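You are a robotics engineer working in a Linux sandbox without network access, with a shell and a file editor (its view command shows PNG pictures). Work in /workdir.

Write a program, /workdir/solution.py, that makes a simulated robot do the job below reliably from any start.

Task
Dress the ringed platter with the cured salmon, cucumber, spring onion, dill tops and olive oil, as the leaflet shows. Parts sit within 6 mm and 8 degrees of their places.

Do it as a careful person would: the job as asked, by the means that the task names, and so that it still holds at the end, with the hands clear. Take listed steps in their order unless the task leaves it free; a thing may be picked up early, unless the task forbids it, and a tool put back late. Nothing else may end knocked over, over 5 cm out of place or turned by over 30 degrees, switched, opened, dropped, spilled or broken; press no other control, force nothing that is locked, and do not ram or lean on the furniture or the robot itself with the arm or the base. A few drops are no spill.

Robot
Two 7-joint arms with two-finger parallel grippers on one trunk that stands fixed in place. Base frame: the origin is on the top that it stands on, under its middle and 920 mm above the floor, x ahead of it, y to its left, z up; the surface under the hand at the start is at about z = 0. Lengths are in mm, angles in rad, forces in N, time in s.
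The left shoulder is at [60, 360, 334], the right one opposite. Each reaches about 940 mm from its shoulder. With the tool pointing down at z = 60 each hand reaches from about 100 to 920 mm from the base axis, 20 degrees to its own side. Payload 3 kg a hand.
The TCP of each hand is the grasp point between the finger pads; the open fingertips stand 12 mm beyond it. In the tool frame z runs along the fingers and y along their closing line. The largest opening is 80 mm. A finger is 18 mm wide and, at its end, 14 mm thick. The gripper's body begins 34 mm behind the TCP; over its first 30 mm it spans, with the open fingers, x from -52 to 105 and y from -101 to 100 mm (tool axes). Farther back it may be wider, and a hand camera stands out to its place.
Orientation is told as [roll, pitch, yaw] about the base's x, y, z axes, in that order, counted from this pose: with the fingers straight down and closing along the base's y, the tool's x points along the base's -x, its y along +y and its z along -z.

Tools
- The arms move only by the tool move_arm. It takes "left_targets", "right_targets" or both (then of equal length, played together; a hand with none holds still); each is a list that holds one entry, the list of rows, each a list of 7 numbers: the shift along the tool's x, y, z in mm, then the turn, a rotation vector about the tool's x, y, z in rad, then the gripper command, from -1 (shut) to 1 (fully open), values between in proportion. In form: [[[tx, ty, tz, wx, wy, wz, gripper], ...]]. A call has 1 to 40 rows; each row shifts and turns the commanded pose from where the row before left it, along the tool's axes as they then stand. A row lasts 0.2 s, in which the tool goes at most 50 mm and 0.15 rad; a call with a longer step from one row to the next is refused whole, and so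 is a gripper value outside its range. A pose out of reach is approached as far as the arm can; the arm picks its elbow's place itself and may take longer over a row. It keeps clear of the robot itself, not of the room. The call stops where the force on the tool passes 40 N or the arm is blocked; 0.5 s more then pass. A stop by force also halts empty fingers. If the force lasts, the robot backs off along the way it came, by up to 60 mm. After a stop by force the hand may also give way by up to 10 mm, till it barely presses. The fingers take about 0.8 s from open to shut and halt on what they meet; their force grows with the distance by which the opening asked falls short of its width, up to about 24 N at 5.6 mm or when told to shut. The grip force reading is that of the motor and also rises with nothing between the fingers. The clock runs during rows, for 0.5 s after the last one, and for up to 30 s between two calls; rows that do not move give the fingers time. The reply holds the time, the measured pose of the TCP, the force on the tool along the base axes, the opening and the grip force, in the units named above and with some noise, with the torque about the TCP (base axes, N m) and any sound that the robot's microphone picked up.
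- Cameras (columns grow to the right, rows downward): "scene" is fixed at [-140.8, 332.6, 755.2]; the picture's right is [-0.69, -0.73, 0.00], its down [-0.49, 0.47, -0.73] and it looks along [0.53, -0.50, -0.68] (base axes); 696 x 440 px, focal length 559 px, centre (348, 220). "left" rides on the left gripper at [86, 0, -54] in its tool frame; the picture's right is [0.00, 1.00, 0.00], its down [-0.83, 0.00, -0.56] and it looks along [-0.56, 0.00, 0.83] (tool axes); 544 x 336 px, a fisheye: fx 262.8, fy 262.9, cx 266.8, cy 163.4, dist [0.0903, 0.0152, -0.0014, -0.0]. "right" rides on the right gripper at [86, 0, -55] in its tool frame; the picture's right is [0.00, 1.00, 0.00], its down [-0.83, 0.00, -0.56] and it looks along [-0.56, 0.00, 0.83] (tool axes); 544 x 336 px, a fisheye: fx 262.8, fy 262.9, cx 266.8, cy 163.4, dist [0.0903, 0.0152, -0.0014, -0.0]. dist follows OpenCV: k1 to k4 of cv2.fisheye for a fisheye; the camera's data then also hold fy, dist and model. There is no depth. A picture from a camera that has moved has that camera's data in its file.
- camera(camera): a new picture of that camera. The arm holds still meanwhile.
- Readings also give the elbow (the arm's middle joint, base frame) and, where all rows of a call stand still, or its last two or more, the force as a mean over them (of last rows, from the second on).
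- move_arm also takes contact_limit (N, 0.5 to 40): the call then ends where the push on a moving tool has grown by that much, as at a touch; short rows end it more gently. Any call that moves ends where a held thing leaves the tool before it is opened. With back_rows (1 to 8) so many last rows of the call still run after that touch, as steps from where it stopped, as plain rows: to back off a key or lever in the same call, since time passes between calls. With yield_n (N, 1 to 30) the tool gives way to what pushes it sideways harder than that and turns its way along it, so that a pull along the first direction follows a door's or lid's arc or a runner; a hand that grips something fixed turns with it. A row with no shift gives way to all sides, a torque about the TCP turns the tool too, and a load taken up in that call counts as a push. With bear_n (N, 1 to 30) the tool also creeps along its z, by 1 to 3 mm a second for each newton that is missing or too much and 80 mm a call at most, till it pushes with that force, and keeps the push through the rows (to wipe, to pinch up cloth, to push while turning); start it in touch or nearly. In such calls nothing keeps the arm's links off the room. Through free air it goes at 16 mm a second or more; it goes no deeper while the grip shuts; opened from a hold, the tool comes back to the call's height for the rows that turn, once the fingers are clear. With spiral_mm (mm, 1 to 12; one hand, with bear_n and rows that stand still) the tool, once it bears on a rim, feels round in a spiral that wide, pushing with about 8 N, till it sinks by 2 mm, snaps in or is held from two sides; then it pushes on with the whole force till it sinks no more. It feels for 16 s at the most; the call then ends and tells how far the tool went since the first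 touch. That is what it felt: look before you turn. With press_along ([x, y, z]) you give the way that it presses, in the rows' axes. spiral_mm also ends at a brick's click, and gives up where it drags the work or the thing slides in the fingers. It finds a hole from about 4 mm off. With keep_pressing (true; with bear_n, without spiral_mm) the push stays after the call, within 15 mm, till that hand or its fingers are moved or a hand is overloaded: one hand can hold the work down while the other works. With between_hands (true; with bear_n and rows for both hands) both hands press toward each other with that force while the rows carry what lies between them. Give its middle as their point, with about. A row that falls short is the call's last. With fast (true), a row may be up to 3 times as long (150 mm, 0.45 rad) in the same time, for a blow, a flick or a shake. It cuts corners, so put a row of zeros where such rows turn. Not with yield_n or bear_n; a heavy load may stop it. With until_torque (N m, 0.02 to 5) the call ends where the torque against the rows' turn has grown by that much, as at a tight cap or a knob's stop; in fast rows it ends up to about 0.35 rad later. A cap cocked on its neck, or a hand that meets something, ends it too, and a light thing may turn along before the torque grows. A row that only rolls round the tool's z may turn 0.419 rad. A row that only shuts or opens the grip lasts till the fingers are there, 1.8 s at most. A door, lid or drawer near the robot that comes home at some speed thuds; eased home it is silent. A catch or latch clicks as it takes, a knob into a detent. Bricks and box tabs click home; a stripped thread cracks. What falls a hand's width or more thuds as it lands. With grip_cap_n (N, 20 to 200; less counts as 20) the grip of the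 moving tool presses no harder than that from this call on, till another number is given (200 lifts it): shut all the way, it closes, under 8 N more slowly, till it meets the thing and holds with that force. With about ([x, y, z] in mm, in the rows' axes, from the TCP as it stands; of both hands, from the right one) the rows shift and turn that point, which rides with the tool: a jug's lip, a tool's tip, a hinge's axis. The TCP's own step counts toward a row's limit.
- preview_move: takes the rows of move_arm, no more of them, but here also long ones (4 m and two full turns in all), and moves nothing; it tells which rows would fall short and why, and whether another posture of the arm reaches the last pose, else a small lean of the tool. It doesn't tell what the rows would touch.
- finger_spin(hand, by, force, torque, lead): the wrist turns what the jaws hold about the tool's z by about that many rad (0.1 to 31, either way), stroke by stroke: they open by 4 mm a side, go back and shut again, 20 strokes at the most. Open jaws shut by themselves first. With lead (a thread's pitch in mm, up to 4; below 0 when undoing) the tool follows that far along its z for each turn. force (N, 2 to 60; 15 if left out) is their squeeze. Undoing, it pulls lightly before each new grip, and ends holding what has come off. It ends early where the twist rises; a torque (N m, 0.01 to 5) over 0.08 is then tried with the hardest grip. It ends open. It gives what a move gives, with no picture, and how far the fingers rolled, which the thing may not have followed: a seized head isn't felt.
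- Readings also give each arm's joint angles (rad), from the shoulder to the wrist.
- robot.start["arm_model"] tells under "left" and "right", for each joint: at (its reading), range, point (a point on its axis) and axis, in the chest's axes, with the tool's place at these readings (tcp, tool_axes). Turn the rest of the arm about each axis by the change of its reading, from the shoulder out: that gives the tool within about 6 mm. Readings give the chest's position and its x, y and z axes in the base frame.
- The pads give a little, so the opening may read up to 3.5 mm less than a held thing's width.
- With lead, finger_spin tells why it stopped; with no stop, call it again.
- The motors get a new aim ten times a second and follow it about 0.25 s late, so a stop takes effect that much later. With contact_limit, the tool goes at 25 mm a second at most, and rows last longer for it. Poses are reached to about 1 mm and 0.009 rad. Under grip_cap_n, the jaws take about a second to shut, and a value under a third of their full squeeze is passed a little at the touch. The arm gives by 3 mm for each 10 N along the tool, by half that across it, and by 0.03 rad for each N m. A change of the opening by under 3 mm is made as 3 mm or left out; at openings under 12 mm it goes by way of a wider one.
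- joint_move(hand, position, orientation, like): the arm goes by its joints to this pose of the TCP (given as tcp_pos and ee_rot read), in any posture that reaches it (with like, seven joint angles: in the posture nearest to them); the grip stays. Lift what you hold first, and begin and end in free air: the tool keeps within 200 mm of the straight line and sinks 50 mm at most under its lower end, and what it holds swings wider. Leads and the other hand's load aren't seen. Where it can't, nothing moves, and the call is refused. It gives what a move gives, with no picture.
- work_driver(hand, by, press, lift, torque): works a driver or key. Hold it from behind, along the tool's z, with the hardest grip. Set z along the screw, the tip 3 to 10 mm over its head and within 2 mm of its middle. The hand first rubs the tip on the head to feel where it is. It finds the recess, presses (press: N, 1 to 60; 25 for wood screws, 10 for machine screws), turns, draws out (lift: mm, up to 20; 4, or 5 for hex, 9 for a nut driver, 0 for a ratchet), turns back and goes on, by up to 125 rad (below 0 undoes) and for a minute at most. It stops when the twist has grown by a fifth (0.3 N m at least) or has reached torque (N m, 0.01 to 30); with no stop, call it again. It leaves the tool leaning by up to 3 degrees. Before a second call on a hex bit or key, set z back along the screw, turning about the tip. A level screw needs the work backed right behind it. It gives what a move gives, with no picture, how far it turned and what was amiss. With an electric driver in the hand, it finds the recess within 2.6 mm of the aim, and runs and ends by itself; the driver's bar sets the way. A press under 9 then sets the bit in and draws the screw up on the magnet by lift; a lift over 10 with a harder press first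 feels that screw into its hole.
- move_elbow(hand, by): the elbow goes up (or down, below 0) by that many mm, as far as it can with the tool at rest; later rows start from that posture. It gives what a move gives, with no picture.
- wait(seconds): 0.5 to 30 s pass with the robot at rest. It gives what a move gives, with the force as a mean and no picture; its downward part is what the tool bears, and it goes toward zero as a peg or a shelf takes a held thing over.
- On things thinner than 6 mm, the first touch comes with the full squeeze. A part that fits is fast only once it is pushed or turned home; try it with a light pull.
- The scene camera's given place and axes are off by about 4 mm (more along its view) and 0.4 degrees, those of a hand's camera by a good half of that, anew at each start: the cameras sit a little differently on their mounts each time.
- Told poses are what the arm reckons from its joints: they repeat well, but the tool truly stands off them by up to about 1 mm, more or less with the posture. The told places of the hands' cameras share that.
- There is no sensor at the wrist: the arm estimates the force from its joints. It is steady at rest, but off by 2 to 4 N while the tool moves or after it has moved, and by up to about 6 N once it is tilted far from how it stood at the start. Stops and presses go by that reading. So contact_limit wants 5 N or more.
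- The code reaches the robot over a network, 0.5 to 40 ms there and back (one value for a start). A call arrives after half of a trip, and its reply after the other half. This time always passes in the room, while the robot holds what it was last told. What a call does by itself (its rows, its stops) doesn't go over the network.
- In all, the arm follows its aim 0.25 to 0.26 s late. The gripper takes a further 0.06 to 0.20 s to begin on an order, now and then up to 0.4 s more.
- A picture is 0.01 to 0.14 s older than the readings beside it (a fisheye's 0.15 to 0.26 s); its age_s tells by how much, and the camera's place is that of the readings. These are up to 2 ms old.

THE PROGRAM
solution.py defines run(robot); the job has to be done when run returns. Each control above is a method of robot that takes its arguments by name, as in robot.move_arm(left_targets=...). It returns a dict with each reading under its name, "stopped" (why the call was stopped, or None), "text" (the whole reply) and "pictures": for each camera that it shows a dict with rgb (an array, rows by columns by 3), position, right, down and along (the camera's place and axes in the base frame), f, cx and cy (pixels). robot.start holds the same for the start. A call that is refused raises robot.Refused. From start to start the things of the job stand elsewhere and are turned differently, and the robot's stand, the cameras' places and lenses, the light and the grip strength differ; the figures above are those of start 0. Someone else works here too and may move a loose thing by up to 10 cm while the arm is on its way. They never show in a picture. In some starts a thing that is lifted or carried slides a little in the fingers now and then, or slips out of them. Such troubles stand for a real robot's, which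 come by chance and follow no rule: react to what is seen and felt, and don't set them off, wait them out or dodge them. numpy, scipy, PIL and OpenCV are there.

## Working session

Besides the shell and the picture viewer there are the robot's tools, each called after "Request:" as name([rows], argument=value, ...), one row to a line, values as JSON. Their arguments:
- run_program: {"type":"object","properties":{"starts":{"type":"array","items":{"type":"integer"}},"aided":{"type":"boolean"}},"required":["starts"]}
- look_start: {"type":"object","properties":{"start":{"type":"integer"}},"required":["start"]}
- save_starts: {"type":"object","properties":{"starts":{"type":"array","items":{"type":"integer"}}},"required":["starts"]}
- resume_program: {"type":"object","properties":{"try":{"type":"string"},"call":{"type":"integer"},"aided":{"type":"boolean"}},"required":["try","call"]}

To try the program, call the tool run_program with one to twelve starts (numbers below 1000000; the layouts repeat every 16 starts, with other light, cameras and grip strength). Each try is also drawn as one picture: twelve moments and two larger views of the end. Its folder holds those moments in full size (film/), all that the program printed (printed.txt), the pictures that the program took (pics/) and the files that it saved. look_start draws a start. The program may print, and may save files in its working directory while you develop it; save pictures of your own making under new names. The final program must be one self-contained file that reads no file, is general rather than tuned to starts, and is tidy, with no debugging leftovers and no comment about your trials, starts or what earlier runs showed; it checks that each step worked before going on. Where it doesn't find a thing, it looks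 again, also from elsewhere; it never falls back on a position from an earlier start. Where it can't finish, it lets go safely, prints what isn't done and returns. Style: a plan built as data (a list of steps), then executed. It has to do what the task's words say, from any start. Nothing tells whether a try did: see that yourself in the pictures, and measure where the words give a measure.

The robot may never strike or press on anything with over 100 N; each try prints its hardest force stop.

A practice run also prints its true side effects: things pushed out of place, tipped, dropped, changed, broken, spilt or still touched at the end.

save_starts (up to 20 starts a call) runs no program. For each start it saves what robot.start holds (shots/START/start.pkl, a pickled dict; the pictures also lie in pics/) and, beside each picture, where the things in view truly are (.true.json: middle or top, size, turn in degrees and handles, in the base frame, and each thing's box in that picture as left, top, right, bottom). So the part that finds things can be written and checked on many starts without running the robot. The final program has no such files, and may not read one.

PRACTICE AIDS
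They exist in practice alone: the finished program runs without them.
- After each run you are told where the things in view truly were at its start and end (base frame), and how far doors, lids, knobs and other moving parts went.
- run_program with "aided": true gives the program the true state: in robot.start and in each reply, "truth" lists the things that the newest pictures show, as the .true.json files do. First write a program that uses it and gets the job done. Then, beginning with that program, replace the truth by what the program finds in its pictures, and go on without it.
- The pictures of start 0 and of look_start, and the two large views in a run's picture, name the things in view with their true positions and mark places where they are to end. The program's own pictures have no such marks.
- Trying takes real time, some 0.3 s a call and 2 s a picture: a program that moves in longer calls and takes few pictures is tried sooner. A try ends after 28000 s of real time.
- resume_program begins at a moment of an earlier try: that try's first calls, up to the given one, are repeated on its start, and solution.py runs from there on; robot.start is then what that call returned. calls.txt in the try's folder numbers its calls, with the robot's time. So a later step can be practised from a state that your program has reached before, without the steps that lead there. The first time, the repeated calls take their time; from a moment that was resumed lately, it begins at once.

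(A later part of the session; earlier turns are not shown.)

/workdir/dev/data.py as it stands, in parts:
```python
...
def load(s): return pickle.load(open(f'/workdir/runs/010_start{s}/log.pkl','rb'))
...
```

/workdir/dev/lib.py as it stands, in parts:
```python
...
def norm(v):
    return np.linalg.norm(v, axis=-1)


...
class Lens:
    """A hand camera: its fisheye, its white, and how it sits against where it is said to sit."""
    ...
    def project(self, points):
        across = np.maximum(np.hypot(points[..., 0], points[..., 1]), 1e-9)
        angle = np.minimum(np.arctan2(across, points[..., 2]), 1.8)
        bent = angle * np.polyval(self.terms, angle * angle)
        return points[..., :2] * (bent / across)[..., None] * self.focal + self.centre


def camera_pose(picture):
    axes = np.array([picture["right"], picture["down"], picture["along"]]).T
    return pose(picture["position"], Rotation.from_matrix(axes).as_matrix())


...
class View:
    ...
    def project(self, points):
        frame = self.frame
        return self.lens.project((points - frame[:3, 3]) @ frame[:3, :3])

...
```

```bash
cd /workdir/dev; cat src/85_cook.py
```

```text
# ---------------------------------------------------------------- dressing the platter

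# A part of this kind goes on that ring (None: the middle one), into that part, at that height.
Step = namedtuple("Step", "kind ring into level")
CUP_RINGS, CURL_RINGS = (0, 2, 4), (1, 3, 5)
CUP_FLOOR = PLATTER_FLOOR + 9.0
PLAN = [
    Step(OIL, None, None, PLATTER_FLOOR),
    *(Step(CUP, ring, None, PLATTER_FLOOR) for ring in CUP_RINGS),
    *(Step(CURL, ring, None, PLATTER_FLOOR) for ring in CURL_RINGS),
    *(Step(SALMON, ring, CUP, CUP_FLOOR) for ring in CUP_RINGS),
    *(Step(ONION, ring, CURL, PLATTER_FLOOR) for ring in CURL_RINGS),
    *(Step(DILL, ring, SALMON, CUP_FLOOR) for ring in CUP_RINGS),
]
ATTEMPTS, RAISINGS = 9, 4
HOVER = 7.0   # how far above its receiver a part waits to be lined up
PLACE_TOLERANCE, TILT_TOLERANCE = 5.5, 7 * DEG  # those asked for, less the error of measuring
# A dill top that is let go in the middle of its hole falls askew, so its stem is laid along the
# hole's wall on its bushy side. Roll and cup are set off the other way to make up for that.
DILL_OFFSET = 4.0
SET_OFF = {CUP: 1.2, SALMON: 4.0}
DILL_PLAY = 2.4     # how far the stem can stand off the middle of the hole
LOW_HOVER = 2.0     # how far above the floor a roll or a dill top is moved aside
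SHOWING_SPOTS = [(150, 0, 150), (150, 60, 160), (100, 30, 200), (60, 90, 200)]  # from the platter
SAFE_GRIP = 1.2     # the least grip force with which a dill top is carried over the platter
GENTLE_STEP = 3.05  # the least step by which the fingers open


def describe(step):
    ring = "the middle ring" if step.ring is None else f"ring {step.ring + 1}"
    return f"the {step.kind.name} on {ring}"


class Cook:
    """Carries out the steps of a plan."""

    def __init__(self, robot, plan):
        self.scene = Scene()
        self.arms = right, left = [Arm(robot, side, self.scene) for side in ("right", "left")]
        right.other, left.other = left, right
        self.lookout = Lookout(self.arms, self.scene)
        self.attempts = dict.fromkeys(plan, 0)

    def carry_out(self):
        self.lookout.survey()
        while due := self.due_steps():
            self.attempt(due[0])
            if not self.due_steps():
                self.straighten_dill()
                self.lookout.look_over_platter()

    def due_steps(self):
        return [step for step, attempts in self.attempts.items()
                if attempts < ATTEMPTS and not self.is_done(step)
                and (step.into is None or self.receiver(step))]

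    def is_done(self, step):
        return any(part.step == step for part in self.scene.parts)

    def shortcomings(self):
        return [step for step in self.attempts if not any(
            part.step == step and self.fulfils(part, step) for part in self.scene.parts)]

    def receiver(self, step):
        return next((part for part in self.scene.parts
                     if part.step and part.step[:2] == (step.into, step.ring)), None)

    def place(self, step):
        """Where the leaflet wants the foot of the step's part."""
        offset = 0 if step.ring is None else RING_CIRCLE * heading(step.ring * np.pi / 3)
        return carried(self.scene.platter, (offset + step.level * UP)[None])[0]

    def aim(self, step):
        return self.place(step) + SET_OFF.get(step.kind, 0) * self.scene.platter[:3, 0]

    def seat(self, step):
        """Where the foot has to go to enter its receiver."""
        receiver = self.receiver(step)
        if receiver is None:
            return Seat(self.aim(step), RING_TOP - step.level)
        top = receiver.at(receiver.kind.height)
        foot = np.r_[top[:2], step.level]
        belly = unit(self.place(step) - foot - self.scene.platter[:3, 0])
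        return Seat(foot, top[2] - step.level, belly if step.kind is DILL else None)

    def fulfils(self, part, step):
        off = part.middle - self.place(step) - part.kind.height / 2 * UP
        return norm(off[:2]) < PLACE_TOLERANCE and off[2] < 3 and part.tilt < TILT_TOLERANCE

    def occupant(self, step):
        """The loose part that stands in the step's place, freshly measured, or None."""
        for part in self.scene.loose_parts(step.kind):
            if (norm(part.foot - self.place(step)) < 15
                    and measure_seated(part, self.lookout.views_round(part.middle), self.scene)):
                return part
        return None

    def can_seat(self, arm, step):
        return (arm.load.kind is step.kind
                and find_delivery(arm, arm.q, arm.load, arm.opening, self.seat(step)) is not None)

    def attempt(self, step):
        self.attempts[step] += 1
        if any(arm.load and not self.can_seat(arm, step) for arm in self.arms):
            self.empty_hands()
        try:
            holder = next((arm for arm in self.arms if arm.load), None) or self.fetch(step)
            if holder:
                self.deliver(holder, step)
        except Setback as setback:
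            print(f"{describe(step)}: {setback}")
            self.notice_losses(step)
            if self.attempts[step] % 3 == 0:
                self.empty_hands()

    def fetch(self, step):
        """Get a part for the step into a hand that can seat it, and return that arm.

        Returns None if a part turns out to sit in the step's place already.
        """
        if step.kind is DILL:
            self.lookout.measure_from_above(self.receiver(step))
        seat = self.seat(step)
        near = seat.foot
        for _ in range(4):
            part = self.occupant(step) or self.lookout.find(step.kind, near)
            if self.fulfils(part, step):
                part.step = step
                return None
            part.failures += 1
            grasp = self.choose_grasp(part, seat)
            self.take(part, grasp)
            if grasp.goal is seat:
                return grasp.arm
            near = self.put_down(grasp.arm, grasp.goal).middle
        raise Setback("it does not come to lie handy")

    def choose_grasp(self, part, seat):
        """The best grasp; with narrower margins only for a part that has had its other chances."""
        for cramped in (False, True)[:1 + (part.failures > 2)]:
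            self.scene.cramped = cramped
            if grasp := plan_grasp(self.arms, part, seat):
                return grasp
        raise Setback(f"no hand can take the {part.kind.name} where it is")

    def grip(self, part, grasp):
        """Close the fingers on the part. Returns the free tool pose from which they came."""
        arm, scene, name = grasp.arm, self.scene, part.kind.name
        arm.take_the_floor()
        arm.travel(grasp.approach.posture)
        view, top = arm.look(), arm.tool
        seen, agreement = fit(part, [view], scene, LEVEL, [part])
        shift = (seen.middle - part.middle) * (agreement > FAIR_AGREEMENT)
        if part.kind.slender:  # one view tells its place only across the line of sight
            across = unit(np.cross(part.axis, view.eye - part.middle) * [1, 1, 0])
            shift = across * (shift @ across)
        if is_gone(part, [view], scene) or norm(shift) > 5:
            raise Setback(f"the {name} is not where it was")
        target = shifted(grasp.approach.tool, shift)
        try:
            arm.set_gap(grasp.holds.opening)
            arm.move(shifted(target, unit(grasp.approach.way) * (part.kind.radius + 15)))
            if arm.move(target) > 2:
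                raise Setback(f"the fingers met something on their way to the {name}")
            arm.squeeze(grasp.holds)
        except Setback:
            arm.move(top)
            raise
        part.foot = part.foot + shift
        return top

    def take(self, part, grasp):
        arm = grasp.arm
        arm.shunned.append(grasp.approach.tool)  # unless it works out
        top = self.grip(part, grasp)
        arm.load, arm.opening = centred(part.moved(inverse(arm.tool))), grasp.holds.opening
        self.scene.parts.remove(part)
        arm.move(top)
        arm.check_grip()
        arm.shunned.pop()

    def bring(self, arm, goal):
        """Carry the load to the free point above the goal."""
        delivery = find_delivery(arm, arm.q, arm.load, arm.opening, goal)
        if delivery is None:
            raise Setback(f"the {arm.side} hand cannot set its part down as it holds it")
        arm.take_the_floor()
        arm.travel(delivery.posture)
        arm.check_grip()
        return delivery

    def release(self, arm, way, gently):
        while gently and arm.asked_gap < arm.opening - 2 * GENTLE_STEP:
            arm.set_gap(arm.asked_gap + GENTLE_STEP)
            arm.rest()
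        arm.set_gap(arm.opening)
        arm.move(shifted(arm.tool, way))
        arm.set_gap(80)

    def let_go(self, arm, way):
        """Open the fingers, draw back, and enter the part in the scene."""
        part, arm.load = arm.load.moved(arm.tool), None
        self.scene.parts.append(part)
        self.release(arm, way, gently=part.kind is DILL)
        return part

    def put_down(self, arm, goal):
        delivery = self.bring(arm, goal)
        arm.move(delivery.tool)
        return self.let_go(arm, delivery.way)

    def deliver(self, arm, step):
        """Seat the load, with the other hand's camera helping, and check the result."""
        seat, watchers = self.seat(step), []
        if step.kind is DILL:
            if not self.show_load(arm) or arm.grip_force < SAFE_GRIP and self.attempts[step] < 3:
                self.empty_hands()
                raise Setback("it did not sit well in the fingers")
            arm.load.belly = belly_in_hand(arm.load, arm.gap)
        delivery = self.bring(arm, seat)
        try:
            if step.kind is DILL:
                self.plant(arm, step, delivery.tool)
            else:
                watchers = self.post_watcher(arm, delivery, seat.foot + (seat.depth + 10) * UP)
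                self.insert(arm, step, delivery.tool, watchers)
        except Setback:
            if not arm.has_grip():
                arm.set_gap(arm.opening)
            arm.move(shifted(delivery.tool, delivery.way))
            raise
        if not self.verify(self.let_go(arm, delivery.way), step, watchers):
            raise Setback("it does not sit in its place")

    def show_load(self, arm):
        """Hold the load up beyond the platter, and measure it with both cameras at right angles."""
        spots = self.scene.platter[:3, 3] + SHOWING_SPOTS
        own_side = np.sign(arm.chain.shoulder[1])
        tools = np.concatenate([Seat(spot, 0).tools(arm, arm.load)[0] for spot in spots])
        costs = 12 * angle_between(tools[:, :3, 0] * [1, 1, 0], heading(own_side * 40 * DEG)) ** 2
        arm.take_the_floor()
        arm.travel_to_any(tools, costs + np.linspace(0, 6, len(tools)))
        arm.check_grip()
        across = arm.tool[:3, 1] * -np.sign(own_side * arm.tool[1, 1])
        arm.other.go_to_see(arm.load.moved(arm.tool).at(20), 190, 88 * DEG, (), [across])
        return self.measure_load(arm, [arm.look(), arm.other.look()])

    def post_watcher(self, arm, delivery, point):
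        """Aim the other hand's camera at the point, from its own side. Returns who can see it."""
        watcher, watchers = arm.other, [arm]
        side = unit((watcher.chain.shoulder - point) * [1, 1, 0])
        across = arm.tool[:3, 1] * np.sign(arm.tool[:3, 1] @ side)
        near_by = (watcher.tool[:3, 3] - point) * [1, 1, 0]
        arm.claimed = arm.chain.follow(arm.q[None], -delivery.way, 2)[0][0]
        for distance, slant, toward in ((240, 60, side + 0.7 * across), (280, 45, side),
                                        (380, 50, near_by)):
            with suppress(Setback):
                watcher.go_to_see(point, distance, slant * DEG, (), [toward])
                watchers.append(watcher)
                break
        arm.claimed = []
        return watchers

    def insert(self, arm, step, planned, watchers):
        """Line the load up just above its receiver, and lower it in."""
        height = (self.seat(step).depth + HOVER) * UP
        for _ in range(4):
            arm.check_grip()
            views = self.lookout.platter_views(watchers)
            self.measure_load(arm, views)
            target = self.line_up(arm, step, planned, views)
            correction = norm((shifted(target, height) - arm.tool)[:3, 3])
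            arm.move(shifted(target, height))
            if correction < 2.5:
                break
        if step.kind is ONION:
            foot = arm.load.foot
            arm.move(shifted(target, height - 2 * HOVER * UP))
            self.measure_load(arm, self.lookout.platter_views(watchers))
            if norm(arm.load.foot - foot) > 5:
                raise Setback("it has missed the hole")
        if step.kind is SALMON:
            self.lower(arm, shifted(target, LOW_HOVER * UP))
            target = shifted(target, self.aim(step) - self.seat(step).foot)
            arm.move(shifted(target, LOW_HOVER * UP))
        self.lower(arm, target)

    def plant(self, arm, step, planned):
        """Lower a dill top into its roll by stages, as long as it stays put in the fingers."""
        seat = self.seat(step)
        for height in (2 * HOVER, HOVER / 2):
            target = self.line_up(arm, step, planned, [arm.look()])
            arm.move(shifted(target, (seat.depth + height) * UP))
        for height in (seat.depth - HOVER, LOW_HOVER):
            arm.check_unshifted()
            self.lower(arm, shifted(target, height * UP))
        self.stand_against_wall(arm, target, step, bushy_side(arm.load.moved(target)))
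        arm.check_grip()

    def lower(self, arm, target):
        short = arm.move(target)
        arm.check_grip()
        if short > 2.5:
            raise Setback(f"it stopped {short:.0f} mm above its seat")

    def stand_against_wall(self, arm, centred_tool, step, side):
        """Slide a dill top's foot to the wall of its hole, plant it, and let the head follow.

        If that would leave it far from its place, its stem first draws the roll along.
        """
        foot = self.seat(step).foot
        miss = self.place(step) - foot - DILL_OFFSET * side
        if norm(miss) > 3:
            centred_tool, foot = shifted(centred_tool, miss), foot + miss
            arm.move(shifted(centred_tool, DILL_PLAY * unit(miss) + LOW_HOVER * UP))
        foot_first = pose(foot + DILL_OFFSET * side, turn(unit(np.cross(side, UP)), DEG))
        target = foot_first @ pose(-foot) @ centred_tool
        for shift in (LOW_HOVER * UP, -1.5 * UP, side - 1.5 * UP):
            arm.move(shifted(target, shift))

    def line_up(self, arm, step, planned, views):
        """The tool pose near `planned` that seats the load, if the views show its receiver."""
        receiver = self.receiver(step)
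        with_load = replace(self.scene, parts=self.scene.parts + [arm.load.moved(arm.tool)])
        if receiver and is_gone(receiver, views, with_load):
            receiver.step = None
            raise Setback(f"the {receiver.kind.name} is not where it was")
        rotation = swing(planned[:3, :3] @ arm.load.axis, UP) @ planned[:3, :3]
        foot = self.seat(step).foot + 0.7 * UP
        target = pose(foot - rotation @ arm.load.foot, rotation)
        change = inverse(planned) @ target
        if (norm(change[:3, 3]) > 15 or norm(rotation_vector(change[:3, :3])) > 14 * DEG
                or not arm.fits_at(target)):
            raise Setback("it has shifted in the fingers")
        return target

    def measure_load(self, arm, views):
        """Bring up to date how the part sits in the fingers, and tell whether it was seen there.

        It may have slid, swung between the pads, or slewed toward one of them.
        """
        tool, guess = arm.tool, arm.load.moved(arm.tool)
        precise = guess.kind.slender and len(views) > 1
        held, agreement = found = fit(guess, views, self.scene, HELD if precise else SLID)
        if agreement < 0.3 or not precise and norm(held.middle - guess.middle) < 2.5:
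            held = guess
        if agreement < (0.6 if precise else 0.3):
            closing = np.eye(3)[1]
            slews = np.array([-25, 0, 25] if guess.kind is DILL else [0]) * DEG
            turns = (turn(closing, np.arange(-60, 61, 15) * DEG)[:, None]
                     @ turn(unit(np.cross(closing, arm.load.axis)), slews)).reshape(-1, 3, 3)
            frames, doubt, needed = tool @ pose(rotation=turns), ROUGH, 0.6
            if guess.kind is OIL:  # it hangs level, and can only have slid down
                frames, doubt, needed = [shifted(tool, -12 * UP)], SLID, 0.35
            fits = [fit(arm.load.moved(frame), views, self.scene, doubt) for frame in frames]
            counts = [agreeing_edges(part, share, views, self.scene) * (share > needed)
                      for part, share in fits]
            if max(counts) > agreeing_edges(*found, views, self.scene) + 35:
                held, agreement = fits[np.argmax(counts)]
        arm.load = held.moved(inverse(tool))
        return agreement > 0.45

    def verify(self, part, step, watchers=()):
        """Count the step as done if the part is seen to sit in its place, at once or close by.

        A dill top only has to be in its roll; it is straightened at the end.
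        """
        def sits(views):
            return measure_seated(part, views, self.scene) and self.fulfils(part, step)

        receiver = self.receiver(step)
        if step.kind is DILL:
            close_views = self.lookout.views_of_planted(receiver)
            measure_seated(receiver, close_views, self.scene)
            part.step = step if measure_planted(part, receiver, close_views) else None
        elif (watchers and sits(self.lookout.platter_views(watchers))
              or sits(close_views := self.lookout.views_round(part.middle))):
            part.step = step
        elif receiver:
            measure_seated(receiver, close_views, self.scene)
        return self.is_done(step)

    def straighten_dill(self):
        """Raise the dill tops that lean or stand aside. Handling one can shake the others."""
        def planted():
            return [part for part in self.scene.parts
                    if part.kind is DILL and part.step and self.receiver(part.step)]

        unchecked = planted()
        while unchecked:
            dill = unchecked.pop()
            if not self.verify(dill, dill.step) or self.fulfils(dill, dill.step):
                continue
            dill.failures += 1
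            if dill.failures <= RAISINGS:
                with suppress(Setback):
                    self.stand_up(dill)
                unchecked = sorted(planted(), key=lambda part: part is dill)

    def stand_up(self, dill):
        """Take a dill top by its head and plant it anew, without drawing it out."""
        arm, approach, holds, _, _ = plan_regrip(self.arms, dill)
        arm.take_the_floor()
        arm.travel(approach.posture)
        tool, arm.opening = approach.tool, holds.opening
        raising = pose(self.seat(dill.step).foot, swing(dill.axis, UP)) @ pose(-dill.foot)
        arm.set_gap(holds.opening)
        with suppress(Setback):
            if arm.move(tool) < 2:
                arm.squeeze(holds)
                self.stand_against_wall(arm, raising @ tool, dill.step, bushy_side(dill))
        self.release(arm, approach.way, gently=True)

    def notice_losses(self, step):
        """Look for any part that has left the fingers, and for the platter if it has moved."""
        if self.lookout.platter_lost:
            self.lookout.find_platter_again()
        for arm in self.arms:
            if arm.load and not arm.has_grip():
                fallen, arm.load = arm.load.moved(arm.tool), None
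                arm.set_gap(80)
                with suppress(Setback):
                    if not self.has_fallen_into_place(fallen, step):
                        self.lookout.search_round(fallen.middle)

    def has_fallen_into_place(self, fallen, step):
        part = replace(fallen, foot=self.seat(step).foot, axis=UP)
        self.scene.parts.append(part)
        with suppress(Setback):
            self.verify(part, step)
        if part.step is None:
            self.scene.parts.remove(part)
        return self.is_done(step)

    def empty_hands(self):
        """Set down what the hands hold: on a free spot, or else right where they are."""
        for arm in self.arms:
            for standing in (True, False):
                if arm.load and not (standing and arm.load.kind.slender):
                    with suppress(Setback):
                        self.put_down(arm, Stopover(free_spots(arm, arm.load), standing))
            if arm.load:
                way = arm.headroom() * UP
                arm.move(shifted(arm.tool, -way))
                self.let_go(arm, way)

    def step_back(self):
        self.empty_hands()
        for arm in self.arms:
            with suppress(Setback):
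                arm.take_the_floor()


def run(robot):
    cook = Cook(robot, PLAN)
    try:
        cook.carry_out()
    except Setback as setback:
        print(f"Stopping: {setback}")
    cook.step_back()
    for step in cook.shortcomings():
        print("May not sit true:" if cook.is_done(step) else "Not done:", describe(step))
```

```bash
cd /workdir/dev; cat pv.py; ls ../runs/084_start327/pics | tail -8; ls ../runs/084_start327/pics | wc -l; cat ../runs/084_start327/pics/$(ls ../runs/084_start327/pics | grep json | tail -1)
```

```text
"pv.py RUN x y z size k... : crops round a point from saved pictures"
import sys,glob,json,cv2,numpy as np
from lib import *
d='/workdir/runs/'+sys.argv[1];P=np.array(sys.argv[2:5],float);S=float(sys.argv[5])
F=sorted(glob.glob(d+'/pics/*.png'),key=lambda f:int(f.split('/')[-1].split('_')[0]))[3:];T=[]
for k in map(int,sys.argv[6:]):
    p=json.load(open(F[k][:-3]+'json'));fr=camera_pose(p);c=Lens(p).project((P-fr[:3,3])@fr[:3,:3]);n=int(S/norm(P-fr[:3,3])*263)
    im=cv2.resize(cv2.getRectSubPix(cv2.imread(F[k]),(n,n),tuple(c)),(300,300),interpolation=cv2.INTER_CUBIC);cv2.putText(im,str(k),(4,20),0,.7,(255,0,255),2);T.append(im)
T+=[T[0]*0]*(-len(T)%4);cv2.imwrite('../v/a.png',np.vstack([np.hstack(T[i:i+4]) for i in range(0,len(T),4)]))
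982_left.json
982_left.png
985_left.json
985_left.png
988_left.json
988_left.png
995_right.json
995_right.png
620
{"position": [475.2, 81.6, 159.6], "right": [-0.9385, 0.3453, 0.0008], "down": [0.252, 0.6834, 0.6852], "along": [0.236, 0.6432, -0.7284], "f": 262.8, "cx": 266.8, "cy": 163.4, "fy": 262.9, "dist": [0.0903, 0.0152, -0.0014, -0.0], "model": "fisheye", "age_s": 0.182}
```

```bash
cd /workdir/dev; cat src/80_lookout.py; cat src/60_arm.py
```

```text
# ---------------------------------------------------------------- keeping track of the counter

SURVEY_HEIGHT, SWEEP_HEIGHT = 440.0, 290.0
# Where to look for the platter: ahead of the robot first, then farther to the sides.
SURVEY_SPOTS = [[(480, -400), (340, -280), (480, -130), (340, 20)],
                [(480, 150), (340, 280), (340, -560)]]
# Where to look for the parts, counted from the platter.
SWEEP_SPOTS = [(130, -280), (-70, -330), (-40, -200), (130, -100), (-80, -10), (130, 80),
               (-100, 170), (170, 260), (-60, 330), (200, 370)]


class Lookout:
    """Maps the counter with the hand cameras and keeps the map up to date."""

    def __init__(self, arms, scene):
        self.arms, self.scene = arms, scene
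        self.sweeps = 0
        self.platter_lost = False

    def survey(self):
        arm, scene, views = self.arms[0], self.scene, []
        arm.take_the_floor()
        for spots in SURVEY_SPOTS:
            views += self.views_down([(x, y, SURVEY_HEIGHT) for x, y in spots], 90 * DEG)
            if self.find_platter(views):
                break
        else:
            raise Setback("the ringed platter is not to be seen")
        self.sweep(views)
        scene.unknown = 0.0

    def views_down(self, eyes, bearing):
        """Pictures straight down from as many of the places as a hand can reach."""
        views = []
        for eye in eyes:
            for arm in self.arms:
                with suppress(Setback):
                    arm.take_the_floor()
                    views.append(arm.look_down(np.array(eye, float), bearing))
                    break
        return views

    def find_platter(self, views):
        """Enter the platter and the leaflet in the scene, and tell whether they were found."""
        scene = self.scene
        for middle, _ in sorted(find_discs(views), key=lambda disc: abs(disc[1] - PLATTER_RADIUS)):
            for arm in self.arms:
                arm.lens.white = platter_white(views, middle)
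            leaflet = find_leaflet(views, middle)
            if leaflet is not None:
                scene.platter, scene.leaflet, scene.unknown = pose(middle), leaflet, DILL.height
                if self.calibrate(views):
                    return True
        return False

    def calibrate(self, survey):
        """Calibrate both cameras on the disc taken for the platter; tell whether it has rings."""
        scene, views = self.scene, list(survey)
        for arm in self.arms[::-1]:
            arm.take_the_floor()
            own = []
            for distance, slant in ((270, 15), (200, 35), (200, 35), (220, 30)):
                target = scene.platter[:3, 3] + PLATTER_RIM * UP
                with suppress(Setback):
                    own.append(arm.look_at(target, distance, slant * DEG, own[1:]))
            views += own
        lenses = [arm.lens for arm in self.arms if any(view.lens is arm.lens for view in views)]
        middle, scene.platter_radius = fit_rim(views, scene.platter[:3, 3], lenses)
        for lens in lenses:
            lens.white = platter_white([view for view in views if view.lens is lens], middle)
        for view in views:
            view.masks.clear()
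        clearness, bearing = ring_pattern(views[len(survey):], middle)
        scene.platter = pose(middle, turn(UP, bearing))
        return clearness > 0.04

    def sweep(self, earlier=()):
        """Look over the whole counter, from other places each time, and map it anew."""
        scene = self.scene
        middle = scene.platter[:3, 3] + 30 * min(self.sweeps, 1) * heading(2.4 * self.sweeps)
        self.sweeps += 1
        views = self.views_down([middle + (x, y, SWEEP_HEIGHT) for x, y in SWEEP_SPOTS], 0)
        views += earlier
        scene.rack = find_rack(views, scene)
        map_surfaces(views, scene)
        self.review(views, (90, middle[1] - 370), (760, middle[1] + 440))

    def review(self, views, low, high):
        """Between two corners, forget the loose parts that are gone and enter the new ones."""
        scene = self.scene
        for part in scene.loose_parts():
            inside = (part.middle[:2] > low).all() and (part.middle[:2] < high).all()
            if inside and is_gone(part, best_views(views, part.middle), scene):
                scene.parts.remove(part)
        find_parts(views, scene, low, high)

    def views_of(self, point, distance, slant, sides):
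        """A picture of the point for each entry of `sides`, which lists the sides to prefer."""
        views = []
        right, left = self.arms
        far = norm(point - right.chain.shoulder) > norm(point - left.chain.shoulder) + 130
        for toward in sides:
            for arm in (left, right) if right.load or far and not left.load else (right, left):
                with suppress(Setback):
                    arm.take_the_floor()
                    views.append(arm.look_at(point, distance, slant, views, toward))
                    break
        if len(views) < 2:
            raise Setback("no camera gets a look at a place")
        return views

    def platter_views(self, arms):
        """A picture from each of the hands where it is, set right by the platter's rim."""
        views = [arm.look() for arm in arms]
        found = [register(view, self.scene) for view in views]
        self.platter_lost = len(views) > 1 and not any(found)
        if self.platter_lost:
            raise Setback("the platter is not where it was")
        return views

    def views_round(self, point, distance=200, slant=45 * DEG, sides=((),) * 3):
        """Pictures of a point on the platter from three sides, set right by its rim."""
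        views = self.views_of(point, distance, slant, sides)
        for view in views:
            register(view, self.scene)
        return views

    def views_of_planted(self, roll):
        """Pictures of what stands in the roll, from sides that show little green behind it."""
        outward = unit((roll.foot - self.scene.platter[:3, 3]) * [1, 1, 0])
        sides = turn(UP, np.array([0, 140, -140]) * DEG) @ outward
        return self.views_round(roll.at(34), 145, 62 * DEG, sides[:, None])

    def measure_from_above(self, roll):
        views = self.views_round(roll.at(SALMON.height), 175, 12 * DEG)
        measure_seated(roll, views, self.scene)
        centre_on_top(roll, views)

    def find_platter_again(self):
        scene, old = self.scene, self.scene.platter
        views = self.views_of(old[:3, 3], 330, 20 * DEG, [()] * 3)
        for middle, _ in find_discs(views):
            if norm(middle - old[:3, 3]) < 150:
                scene.platter = pose(middle, turn(UP, ring_pattern(views, middle)[1]))
                self.platter_lost = False
        for part in set(scene.parts) - set(scene.loose_parts()):
            part.foot = part.moved(scene.platter @ inverse(old)).foot

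    def look_over_platter(self):
        """Take back the steps whose parts are no longer on the platter."""
        views = self.views_round(self.scene.platter[:3, 3] + 30 * UP, 260)
        for part in self.scene.parts:
            if part.step and is_gone(part, views, self.scene):
                part.step = None

    def search_round(self, point):
        views = self.views_of(point * [1, 1, 0], 240, 28 * DEG, [()] * 4)
        self.review(views, point[:2] - 150, point[:2] + 150)

    def inspect(self, part):
        """Look closely at where the part was; return the part that is there now, or None."""
        scene, middle = self.scene, part.middle
        views = self.views_of(middle, 175, 32 * DEG, [()] * 3)
        for other in scene.loose_parts():  # from afar, one part can pass for several
            if other is part or not other.inspected and norm(other.middle - middle) < 30:
                scene.parts.remove(other)
        self.review(views, middle[:2] - 125, middle[:2] + 125)
        found = min(scene.loose_parts(), key=lambda p: norm(p.middle - middle), default=None)
        if found is None or norm(found.middle - middle) > 20:
            if (is_gone(part, views, scene) or not measure(part, views, scene)
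                    or not scene.has_room_for(part)):
                return None
            scene.parts.append(found := part)
        found.inspected, found.failures = True, part.failures
        if found.kind in (SALMON, CUP) and found.tilt > 60 * DEG:
            views = self.views_of(middle, 150, 55 * DEG, [[found.axis], [-found.axis]])
            turned = flat_end_down(found, views)
            found.foot, found.axis = turned.foot, turned.axis
        return found

    def inspect_lookalikes(self, kind):
        alike = [part for part in self.scene.loose_parts() if part.kind.colour == kind.colour]
        for part in sorted(alike, key=lambda p: p.kind.slender != kind.slender):
            if not part.inspected and part in self.scene.parts:
                self.inspect(part)
            if self.scene.loose_parts(kind):
                return

    def find(self, kind, near):
        """A loose part of the kind, freshly measured."""
        searches = [self.sweep, lambda: self.inspect_lookalikes(kind),
                    lambda: self.search_round(self.scene.platter[:3, 3])]
        for _ in range(10):
            loose = self.scene.loose_parts(kind)
            if loose:
                part = self.inspect(min(loose, key=lambda p: (p.failures, norm(p.middle - near))))
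                if part and part.kind is kind:
                    part.belly = unit(part.axis * part.axis[2] - UP)
                    return part
            elif searches:
                searches.pop(0)()
        for part in self.scene.loose_parts():
            part.inspected = False
        raise Setback(f"no {kind.name} is to be seen")
# ---------------------------------------------------------------- moving an arm

BODY_MARGIN = 33.0    # what the robot keeps between its own links
ARMS_MARGIN = 12.0    # kept between the two arms on top of that
ROOM_MARGIN = 18.0    # kept from the things on the counter while travelling
TRAVEL_FLOOR = 50.0   # nothing travels lower than this
TOUCH_FORCE = 6.0     # the push on a moving tool that counts as a touch
FELT_GRIP = 0.7       # the grip force that tells of something between the fingers
JOINT_WEIGHTS = np.array([1.0, 1.0, 1.0, 1.0, 0.7, 0.7, 0.45])
EASY_POSTURE = np.array([0, -0.3, 0, 2.3, 0, 1.1, 0])


def spill_room(tools, load):
    """By how many more degrees the load may tilt in each tool pose."""
    if load is None or load.kind is not OIL:
        return np.full(tools.shape[:-2], 180.0)
    return 9 - angle_between(tools[..., :3, :3] @ load.axis, UP) / DEG


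class Arm:
    """One arm of the robot: its readings, its moves and the checks before them."""

    def __init__(self, robot, side, scene):
        self.robot, self.side, self.scene = robot, side, scene
        self.other = None
        self.load = None     # the part in the fingers, in the tool frame
        self.opening = 80.0  # the opening that frees that part
        self.shunned = []    # tool poses at which a grasp went wrong
        self.claimed = []    # postures that the other arm has to leave free
        start = robot.start
        self.chain = Chain(start["arm_model"][side], np.array(start["chest position"]))
        scene.columns.append(self.chain.shoulder[:2])
        self.read(start)
        self.asked_gap = min(self.gap, 80.0)
        self.lens = Lens(start["pictures"][side])
        self.mount = inverse(self.tool) @ camera_pose(start["pictures"][side])
        self.fixtures = np.vstack([MAST, [*start["pictures"]["scene"]["position"], 25]])
        self.parked = EASY_POSTURE + [0, -0.25, 0, 0, 0, 0.25, 0]
        self.parked[0] = 0.8 * self.chain.signs[0] * np.sign(self.chain.shoulder[1])
        self.random = np.random.default_rng(0)

    def read(self, reply):
        turned = Rotation.from_euler("xyz", reply[f"{self.side}_ee_rot"]).as_matrix()
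        self.tool = pose(reply[f"{self.side}_tcp_pos"], turned @ DOWNWARD)
        self.q = np.array(reply[f"{self.side}_joint angles"])
        self.gap = reply[f"{self.side}_finger_gap"]
        self.grip_force = reply[f"{self.side}_grip_force"]
        return reply

    # -- checks

    def other_balls(self, *postures, margin=ARMS_MARGIN):
        """The bulk of the rest of the robot, with the other arm in all of the postures."""
        chain = self.other.chain
        return np.vstack([np.c_[chain.balls(q), chain.radii + margin] for q in postures]
                         + [self.fixtures])

    def body_gap(self, q, *other_postures):
        """The least gap between this arm and the rest of the robot, for each posture."""
        chain, rest = self.chain, self.other_balls(*other_postures)
        balls = chain.balls(q)
        moving = chain.owner >= 2
        return np.minimum(chain.own_gap(balls),
                          ball_gap(balls[..., moving, :], chain.radii[moving],
                                   rest[:, :3], rest[:, 3]))

    def column_gap(self, tools):
        hand = self.chain.hand
        return (self.scene.column_distance(carried(tools, hand[:, :3])) - hand[:, 3]).min(-1)

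    def link_gap(self, q):
        """The least gap between the links behind the hand and the things on the counter."""
        links = (self.chain.owner >= 3) & (self.chain.owner <= 7)
        gaps = self.scene.distance(self.chain.balls(q)[..., links, :]) - self.chain.radii[links]
        return gaps.min(-1)

    def hand_gaps(self, tools, opening, but=()):
        """The least gaps of the fingers and of the hand's body, for each tool pose."""
        hand = self.chain.hand
        fingers = self.scene.distance(carried(tools, finger_points(opening)), but)
        body = self.scene.distance(carried(tools, hand[:, :3]), but) - hand[:, 3]
        return fingers.min(-1), body.min(-1)

    def fits_at(self, tool):
        """Whether the wrist and the hand's body are clear in a tool pose near the present one."""
        wrist = (self.chain.owner >= 5) & (self.chain.owner <= 7)
        balls = carried(tool @ inverse(self.tool), self.chain.balls(self.q)[wrist])
        gaps = self.scene.distance(balls) - self.chain.radii[wrist]
        return min(gaps.min(), self.hand_gaps(tool, self.opening)[1]) > 0

    def travel_room(self, tools, load, but=()):
        """By how much the hand and its load exceed the room that they need to travel."""
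        fingers = beads([((0, -46, 0), (0, 46, 0), 13)])
        balls = np.vstack([self.chain.hand, fingers] + ([load.balls()] if load else []))
        points = carried(tools, balls[:, :3])
        room = np.minimum(self.scene.distance(points, but) - ROOM_MARGIN,
                          points[..., 2] - TRAVEL_FLOOR)
        return (room - balls[:, 3]).min(-1)

    def headroom(self):
        """How far the hand can sink before it or its load meets something."""
        drops = np.arange(0.0, 600.0)
        balls = np.vstack([self.chain.hand, self.load.balls()])
        tools = shifted(self.tool, -drops[:, None] * UP)
        gaps = (self.scene.distance(carried(tools, balls[:, :3])) - balls[:, 3]).min(-1)
        return drops[np.argmax(np.minimum(gaps, self.hand_gaps(tools, self.opening)[0]) < 2)]

    def slack(self, q):
        """By how much each posture exceeds all margins for travelling."""
        tools = self.chain.tool_pose(q)
        return np.stack([self.body_gap(q, self.other.q, *self.other.claimed) - BODY_MARGIN,
                         self.link_gap(q) - ROOM_MARGIN, self.travel_room(tools, self.load),
                         spill_room(tools, self.load)], -1)

    def ranked_postures(self, tools, costs, near):
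        """Postures for the tool poses, the handiest first, in batches of (postures, numbers)."""
        for best in batches(np.argsort(costs)[:min(1000, np.isfinite(costs).sum())], 250):
            q, index = self.chain.postures(tools[best])
            way = norm((q - near) * JOINT_WEIGHTS)
            strain = 0.5 * np.abs(q[:, 2]) + 0.25 * np.abs(q[:, 4])
            strain += 3 * np.maximum(0.35 - self.chain.leeway(q), 0)
            for batch in batches(np.argsort(costs[best[index]] + 0.5 * way + strain)[:4000], 40):
                yield q[batch], best[index[batch]]

    # -- travelling by the joints

    def route(self, goal):
        """Postures that lead to the goal by straight joint moves, or None."""
        floor = np.minimum(self.slack(np.array([self.q, goal])).min(0) - 2, -2)

        def passable(a, b):
            q = np.linspace(a, b, 3 + int(norm((b - a) * JOINT_WEIGHTS) / 0.04))
            path = self.chain.tool_pose(q)[:, :3, 3]
            stray = norm(path - np.linspace(path[0], path[-1], len(path))).max()
            sink = min(path[0, 2], path[-1, 2]) - path[:, 2].min()
            return stray < 150 and sink < 30 and (self.slack(q) > floor).all()

        if passable(self.q, goal):
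            return [goal]
        ends = np.array([self.q, goal])
        outward = unit((self.chain.tool_pose(ends)[:, :3, 3] - self.chain.shoulder) * [1, 1, 0])
        nodes = [ends, EASY_POSTURE[None]]
        for shift in (UP * 120, UP * 60 + outward * 120):
            raised = self.chain.follow(ends, shift, 3)[0][:, 1:]
            nodes.append(np.linspace(raised[0], raised[1], 5).reshape(-1, 7))
        nodes = np.vstack(nodes)
        spread = self.random.uniform(0.05, 0.5, (400, 1)) * self.random.normal(size=(400, 7))
        extra = np.vstack([nodes[2:], self.level_postures(ends),
                           nodes[self.random.integers(len(nodes), size=400)] + spread])
        extra = extra[self.chain.leeway(extra) > 0.08]
        nodes = np.vstack([ends] + [q[(self.slack(q) > 0).all(-1)] for q in batches(extra, 30)])
        lengths = norm((nodes[:, None] - nodes) * JOINT_WEIGHTS)
        costs = lengths + 0.15 * lengths ** 2 + 0.3
        costs[0, 1] = costs[1, 0] = np.inf
        checked = set()
        for _ in range(400):
            total, before = dijkstra(costs, indices=0, return_predecessors=True)
            if np.isinf(total[1]):
                break
            path = [1]
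            while path[0] != 0:
                path.insert(0, before[path[0]])
            for a, b in zip(path, path[1:]):
                if (a, b) not in checked and not passable(nodes[a], nodes[b]):
                    costs[a, b] = costs[b, a] = np.inf
                    break
                checked.add((a, b))
            else:
                return list(nodes[path[1:]])
        return None

    def level_postures(self, ends):
        """Postures above the way between two others, with the tool tilted as at its end."""
        between = ends[0] + self.random.uniform(size=(40, 1)) * (ends[1] - ends[0])
        tools, upward = self.chain.tool_pose(between), self.chain.tool_pose(ends[1])[2, :3]
        level = [swing(rotation @ upward, UP) @ rotation for rotation in tools[:, :3, :3]]
        spins = turn(UP, self.random.uniform(-1.45, 1.45, 40) ** 3)
        places = tools[:, :3, 3] + self.random.uniform((0, -40, 10), (90, 40, 80), (40, 3))
        q, index = self.chain.postures(pose(places, spins @ level))
        return q[np.argsort(norm((q - between[index]) * JOINT_WEIGHTS))[:160:2]]

    def joint_move(self, q, halvings=3):
        """Go to the posture in one move, or in shorter ones where the robot refuses that."""
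        tool = self.chain.tool_pose(q)
        angles = Rotation.from_matrix(tool[:3, :3] @ DOWNWARD).as_euler("xyz")
        try:
            reply = self.robot.joint_move(hand=self.side, position=tool[:3, 3].tolist(),
                                          orientation=angles.tolist(), like=q.tolist())
        except self.robot.Refused as refusal:
            if not halvings:
                raise Setback(f"the {self.side} arm refused a move: {refusal}") from None
            self.joint_move((self.q + q) / 2, halvings - 1)
            self.joint_move(q, halvings - 1)
        else:
            stopped = self.read(reply)["stopped"]
            if "left the tool" in str(stopped) and halvings and self.load and self.has_grip():
                self.joint_move(q, halvings - 1)
            elif stopped:
                raise Setback(f"the {self.side} arm {stopped}")

    def travel(self, goal):
        route = self.route(goal)
        if route is None:
            raise Setback(f"no clear way for the {self.side} arm")
        for q in route:
            self.joint_move(q)

    def travel_to_any(self, tools, costs):
        """Go to the handiest of the tool poses that is clear, and return its number."""
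        setback, tries = Setback(f"no clear posture for the {self.side} arm"), 0
        roomy = (self.travel_room(tools, self.load) > 4) & (self.column_gap(tools) > BODY_MARGIN)
        hand, rest = self.chain.hand[::2], self.other_balls(self.other.q, *self.other.claimed)
        for batch in batches(np.flatnonzero(roomy), 200):
            gaps = ball_gap(carried(tools[batch], hand[:, :3]), hand[:, 3], rest[:, :3], rest[:, 3])
            roomy[batch] = gaps > BODY_MARGIN + 6
        for q, index in self.ranked_postures(tools, np.where(roomy, costs, np.inf), self.q):
            clear = np.flatnonzero((self.slack(q) > 4).all(-1))
            if len(clear):
                try:
                    self.travel(q[clear[0]])
                    return index[clear[0]]
                except Setback as reason:
                    setback, tries = reason, tries + 1
                    if tries == 3:
                        break
        raise setback

    def park(self):
        """Go high up to the arm's own side, unless it is there."""
        if np.abs(self.q - self.parked).max() > 0.2:
            self.travel(self.parked)

    def take_the_floor(self):
        """Get the other arm out of the way."""
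        try:
            self.other.park()
        except Setback:
            self.park()
            self.other.park()

    # -- straight moves and the grip

    def rows(self, target):
        """Rows for a straight move from where the tool is."""
        change = inverse(self.tool) @ target
        spin = rotation_vector(change[:3, :3])
        count = int(np.clip(np.ceil(max(norm(change[:3, 3]) / 5, norm(spin) / 0.05)), 1, 40))
        return [[*(rotation_matrix(-spin * k / count) @ change[:3, 3] / count).tolist(),
                 *(spin / count).tolist(), self.asked_gap / 40 - 1] for k in range(count)]

    def play(self, rows, **options):
        return self.read(self.robot.move_arm(**{f"{self.side}_targets": [rows]}, **options))

    def move(self, target):
        """Go straight to the target, unless a touch stops the tool twice at the same place.

        Returns by how much the tool stays short of it.
        """
        short = np.inf
        for _ in range(5):
            stopped = self.play(self.rows(target), contact_limit=TOUCH_FORCE)["stopped"]
            before, short = short, norm((target - self.tool)[:3, 3])
            if short < (1.5 if stopped else 0.4) or short > before - 1.5:
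                break
        return short

    def rest(self):
        self.read(self.robot.wait(seconds=0.5))

    def set_gap(self, gap):
        self.asked_gap = float(np.clip(gap, 0, 80))
        self.play([[0, 0, 0, 0, 0, 0, self.asked_gap / 40 - 1]])

    def squeeze(self, holds):
        """Close on a part, each time a little further, till the fingers hold it.

        A soft part keeps giving way, so each touch lowers the force that is asked for.
        Once it is dented, the lightest touch has to do.
        """
        width, bite, least, step, most, dent = holds.pinch
        gap = width - bite
        for _ in range(40):
            if gap < width - dent:
                least, step = FELT_GRIP, holds.pinch.step / 2
            self.set_gap(gap)
            force = self.grip_force
            if least < force < most:
                self.asked_gap = min(gap, self.gap + 0.8)
                return
            self.set_gap(min(holds.opening, gap + 11))
            if force >= most:
                self.rest()
                gap += 0.8
            elif force > FELT_GRIP:
                gap, least = gap - step, 0.85 * least
            else:
                gap -= 1.4 * step
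            if gap < width / 2:
                break
        self.set_gap(holds.opening)
        raise Setback("the fingers found nothing to hold")

    def has_grip(self):
        """Whether the load is felt in the fingers, or at least seen there."""
        if self.grip_force < 1:
            self.rest()
        return (self.grip_force > 0.6
                or not is_gone(self.load.moved(self.tool), [self.look()], self.scene))

    def check_grip(self):
        if not self.has_grip():
            raise Setback("it has slipped out of the fingers")

    def check_unshifted(self):
        """Look whether the load has slewed toward a finger, which the hand's camera sees well."""
        known = self.load.moved(self.tool)
        seen, agreement = fit(known, [self.look()], self.scene, HELD)
        if abs((seen.foot - known.foot) @ self.tool[:3, 1]) > 1.7 or 0 < agreement < 0.3:
            raise Setback("it has shifted in the fingers")

    # -- looking

    def look(self):
        self.rest()
        picture = self.robot.camera(camera=self.side)["pictures"][self.side]
        own = self.chain.owner <= 5
        bodies = np.vstack([np.c_[self.chain.balls(self.q), self.chain.radii][own],
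                            self.other_balls(self.other.q, margin=0)])
        return View(picture, self.lens, self.tool, self.gap, bodies)

    def look_down(self, eye, bearing):
        """A picture straight down from `eye`, its long side about along the bearing."""
        options = [(side + off, lean) for side in (-90, 90) for off in (-30, 0, 30)
                   for lean in (38, 25)]
        rotations = np.array([attitude(bearing + yaw * DEG, lean * DEG) for yaw, lean in options])
        costs = np.array([abs(abs(yaw) - 90) / 20 - lean / 10 for yaw, lean in options])
        self.travel_to_any(pose(eye - rotations @ self.mount[:3, 3], rotations), costs)
        return self.look()

    def look_at(self, target, distance, slant, unlike=(), toward=()):
        self.go_to_see(target, distance, slant, unlike, toward)
        return self.look()

    def go_to_see(self, target, distance, slant, unlike, toward):
        """Aim the camera at the target from about that far, and about `slant` off the vertical.

        It looks from another side than the views in `unlike`, and by preference from
        one of the sides in `toward`.
        """
        options = [(heading(side * DEG), step) for side in range(0, 360, 20) for step in range(7)]
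        sides, steps = (np.array(column) for column in zip(*options))
        slants = np.interp(steps, (0, 4), (slant, max(slant, 58 * DEG)))[:, None]
        lines = np.sin(slants) * sides + np.cos(slants) * UP
        eyes = target + lines * (distance * (1 + 0.12 * steps))[:, None]
        costs = 1.2 * steps
        if len(toward):
            costs += 4 * np.min([angle_between(sides, side) for side in toward], 0) ** 2
        for view in unlike:
            costs += 9 * np.maximum(1.3 * slant - angle_between(lines, view.eye - target), 0)
        sight = np.linspace(target + 60 * lines, eyes, 16, axis=1)
        costs += 20 * (self.scene.column_distance(sight).min(-1) < 25)
        hand = self.other.chain.hand
        for tool in self.other.chain.tool_pose(np.array([self.other.q, *self.other.claimed[1:]])):
            costs += 3 * ramp(ball_gap(sight, 0, carried(tool, hand[:, :3]), hand[:, 3]), 12, 2)
        if self.scene.leaflet is not None:
            costs += 20 * (self.scene.leaflet_distance(sight).min(-1) < 10)
            aimed_at = [part for part in self.scene.parts if norm(part.middle - target) < 20]
            near = target + circle(12, -3, 6)
            costs += [4 * self.scene.hides(near, eye, aimed_at).mean() for eye in eyes]
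        turns = [(attitude(yaw * DEG, lean * DEG), abs(lean) / 80)
                 for yaw in range(0, 360, 20) for lean in range(-48, 49, 16)]
        rotations = np.array([rotation for rotation, _ in turns])
        tools = pose(eyes[:, None] - rotations @ self.mount[:3, 3], rotations)
        spot = self.lens.project(carried(inverse(tools @ self.mount), target[None])[..., 0, :])
        off = norm((spot - self.lens.centre - (0, 5)) / (190, 85))
        costs = costs[:, None] + [cost for _, cost in turns] + off ** 2
        self.travel_to_any(tools[off < 1], costs[off < 1])
```

```bash
cd /workdir/dev; cat > endv2.py <<'E'
"endv2.py RUN yp... : crops of the platter from last two pictures of each start"
import sys,glob,json,cv2,numpy as np
from lib import *
YP={0:-220,1:-120,2:-70,3:-125,6:-320,14:-170}
T=[]
ds=sorted(glob.glob('/workdir/runs/%s_start*'%sys.argv[1]))
a,b=(int(sys.argv[2]),int(sys.argv[3])) if len(sys.argv)>2 else (0,12)
for d in ds[a:b]:
    n=int(d.split('start')[-1]);P=np.array([350,YP.get(n%16,-120),30.])
    F=sorted(glob.glob(d+'/pics/*.png'),key=lambda f:int(f.split('/')[-1].split('_')[0]))
    for k in (-1,-2):
        p=json.load(open(F[k][:-3]+'json'));fr=camera_pose(p);c=Lens(p).project((P-fr[:3,3])@fr[:3,:3]);m=int(250/norm(P-fr[:3,3])*263)
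        im=cv2.resize(cv2.getRectSubPix(cv2.imread(F[k]),(m,m),tuple(c)),(380,380),interpolation=cv2.INTER_CUBIC);cv2.putText(im,str(n),(4,20),0,.7,(255,0,255),2);T.append(im)
T+=[T[0]*0]*(-len(T)%4);cv2.imwrite('../v/%s.png'%(sys.argv[4] if len(sys.argv)>4 else 'a'),np.vstack([np.hstack(T[i:i+4]) for i in range(0,len(T),4)]))
E
python3 endv2.py 084 0 6 e1; python3 endv2.py 084 6 12 e2
```

```text
(no output)
```

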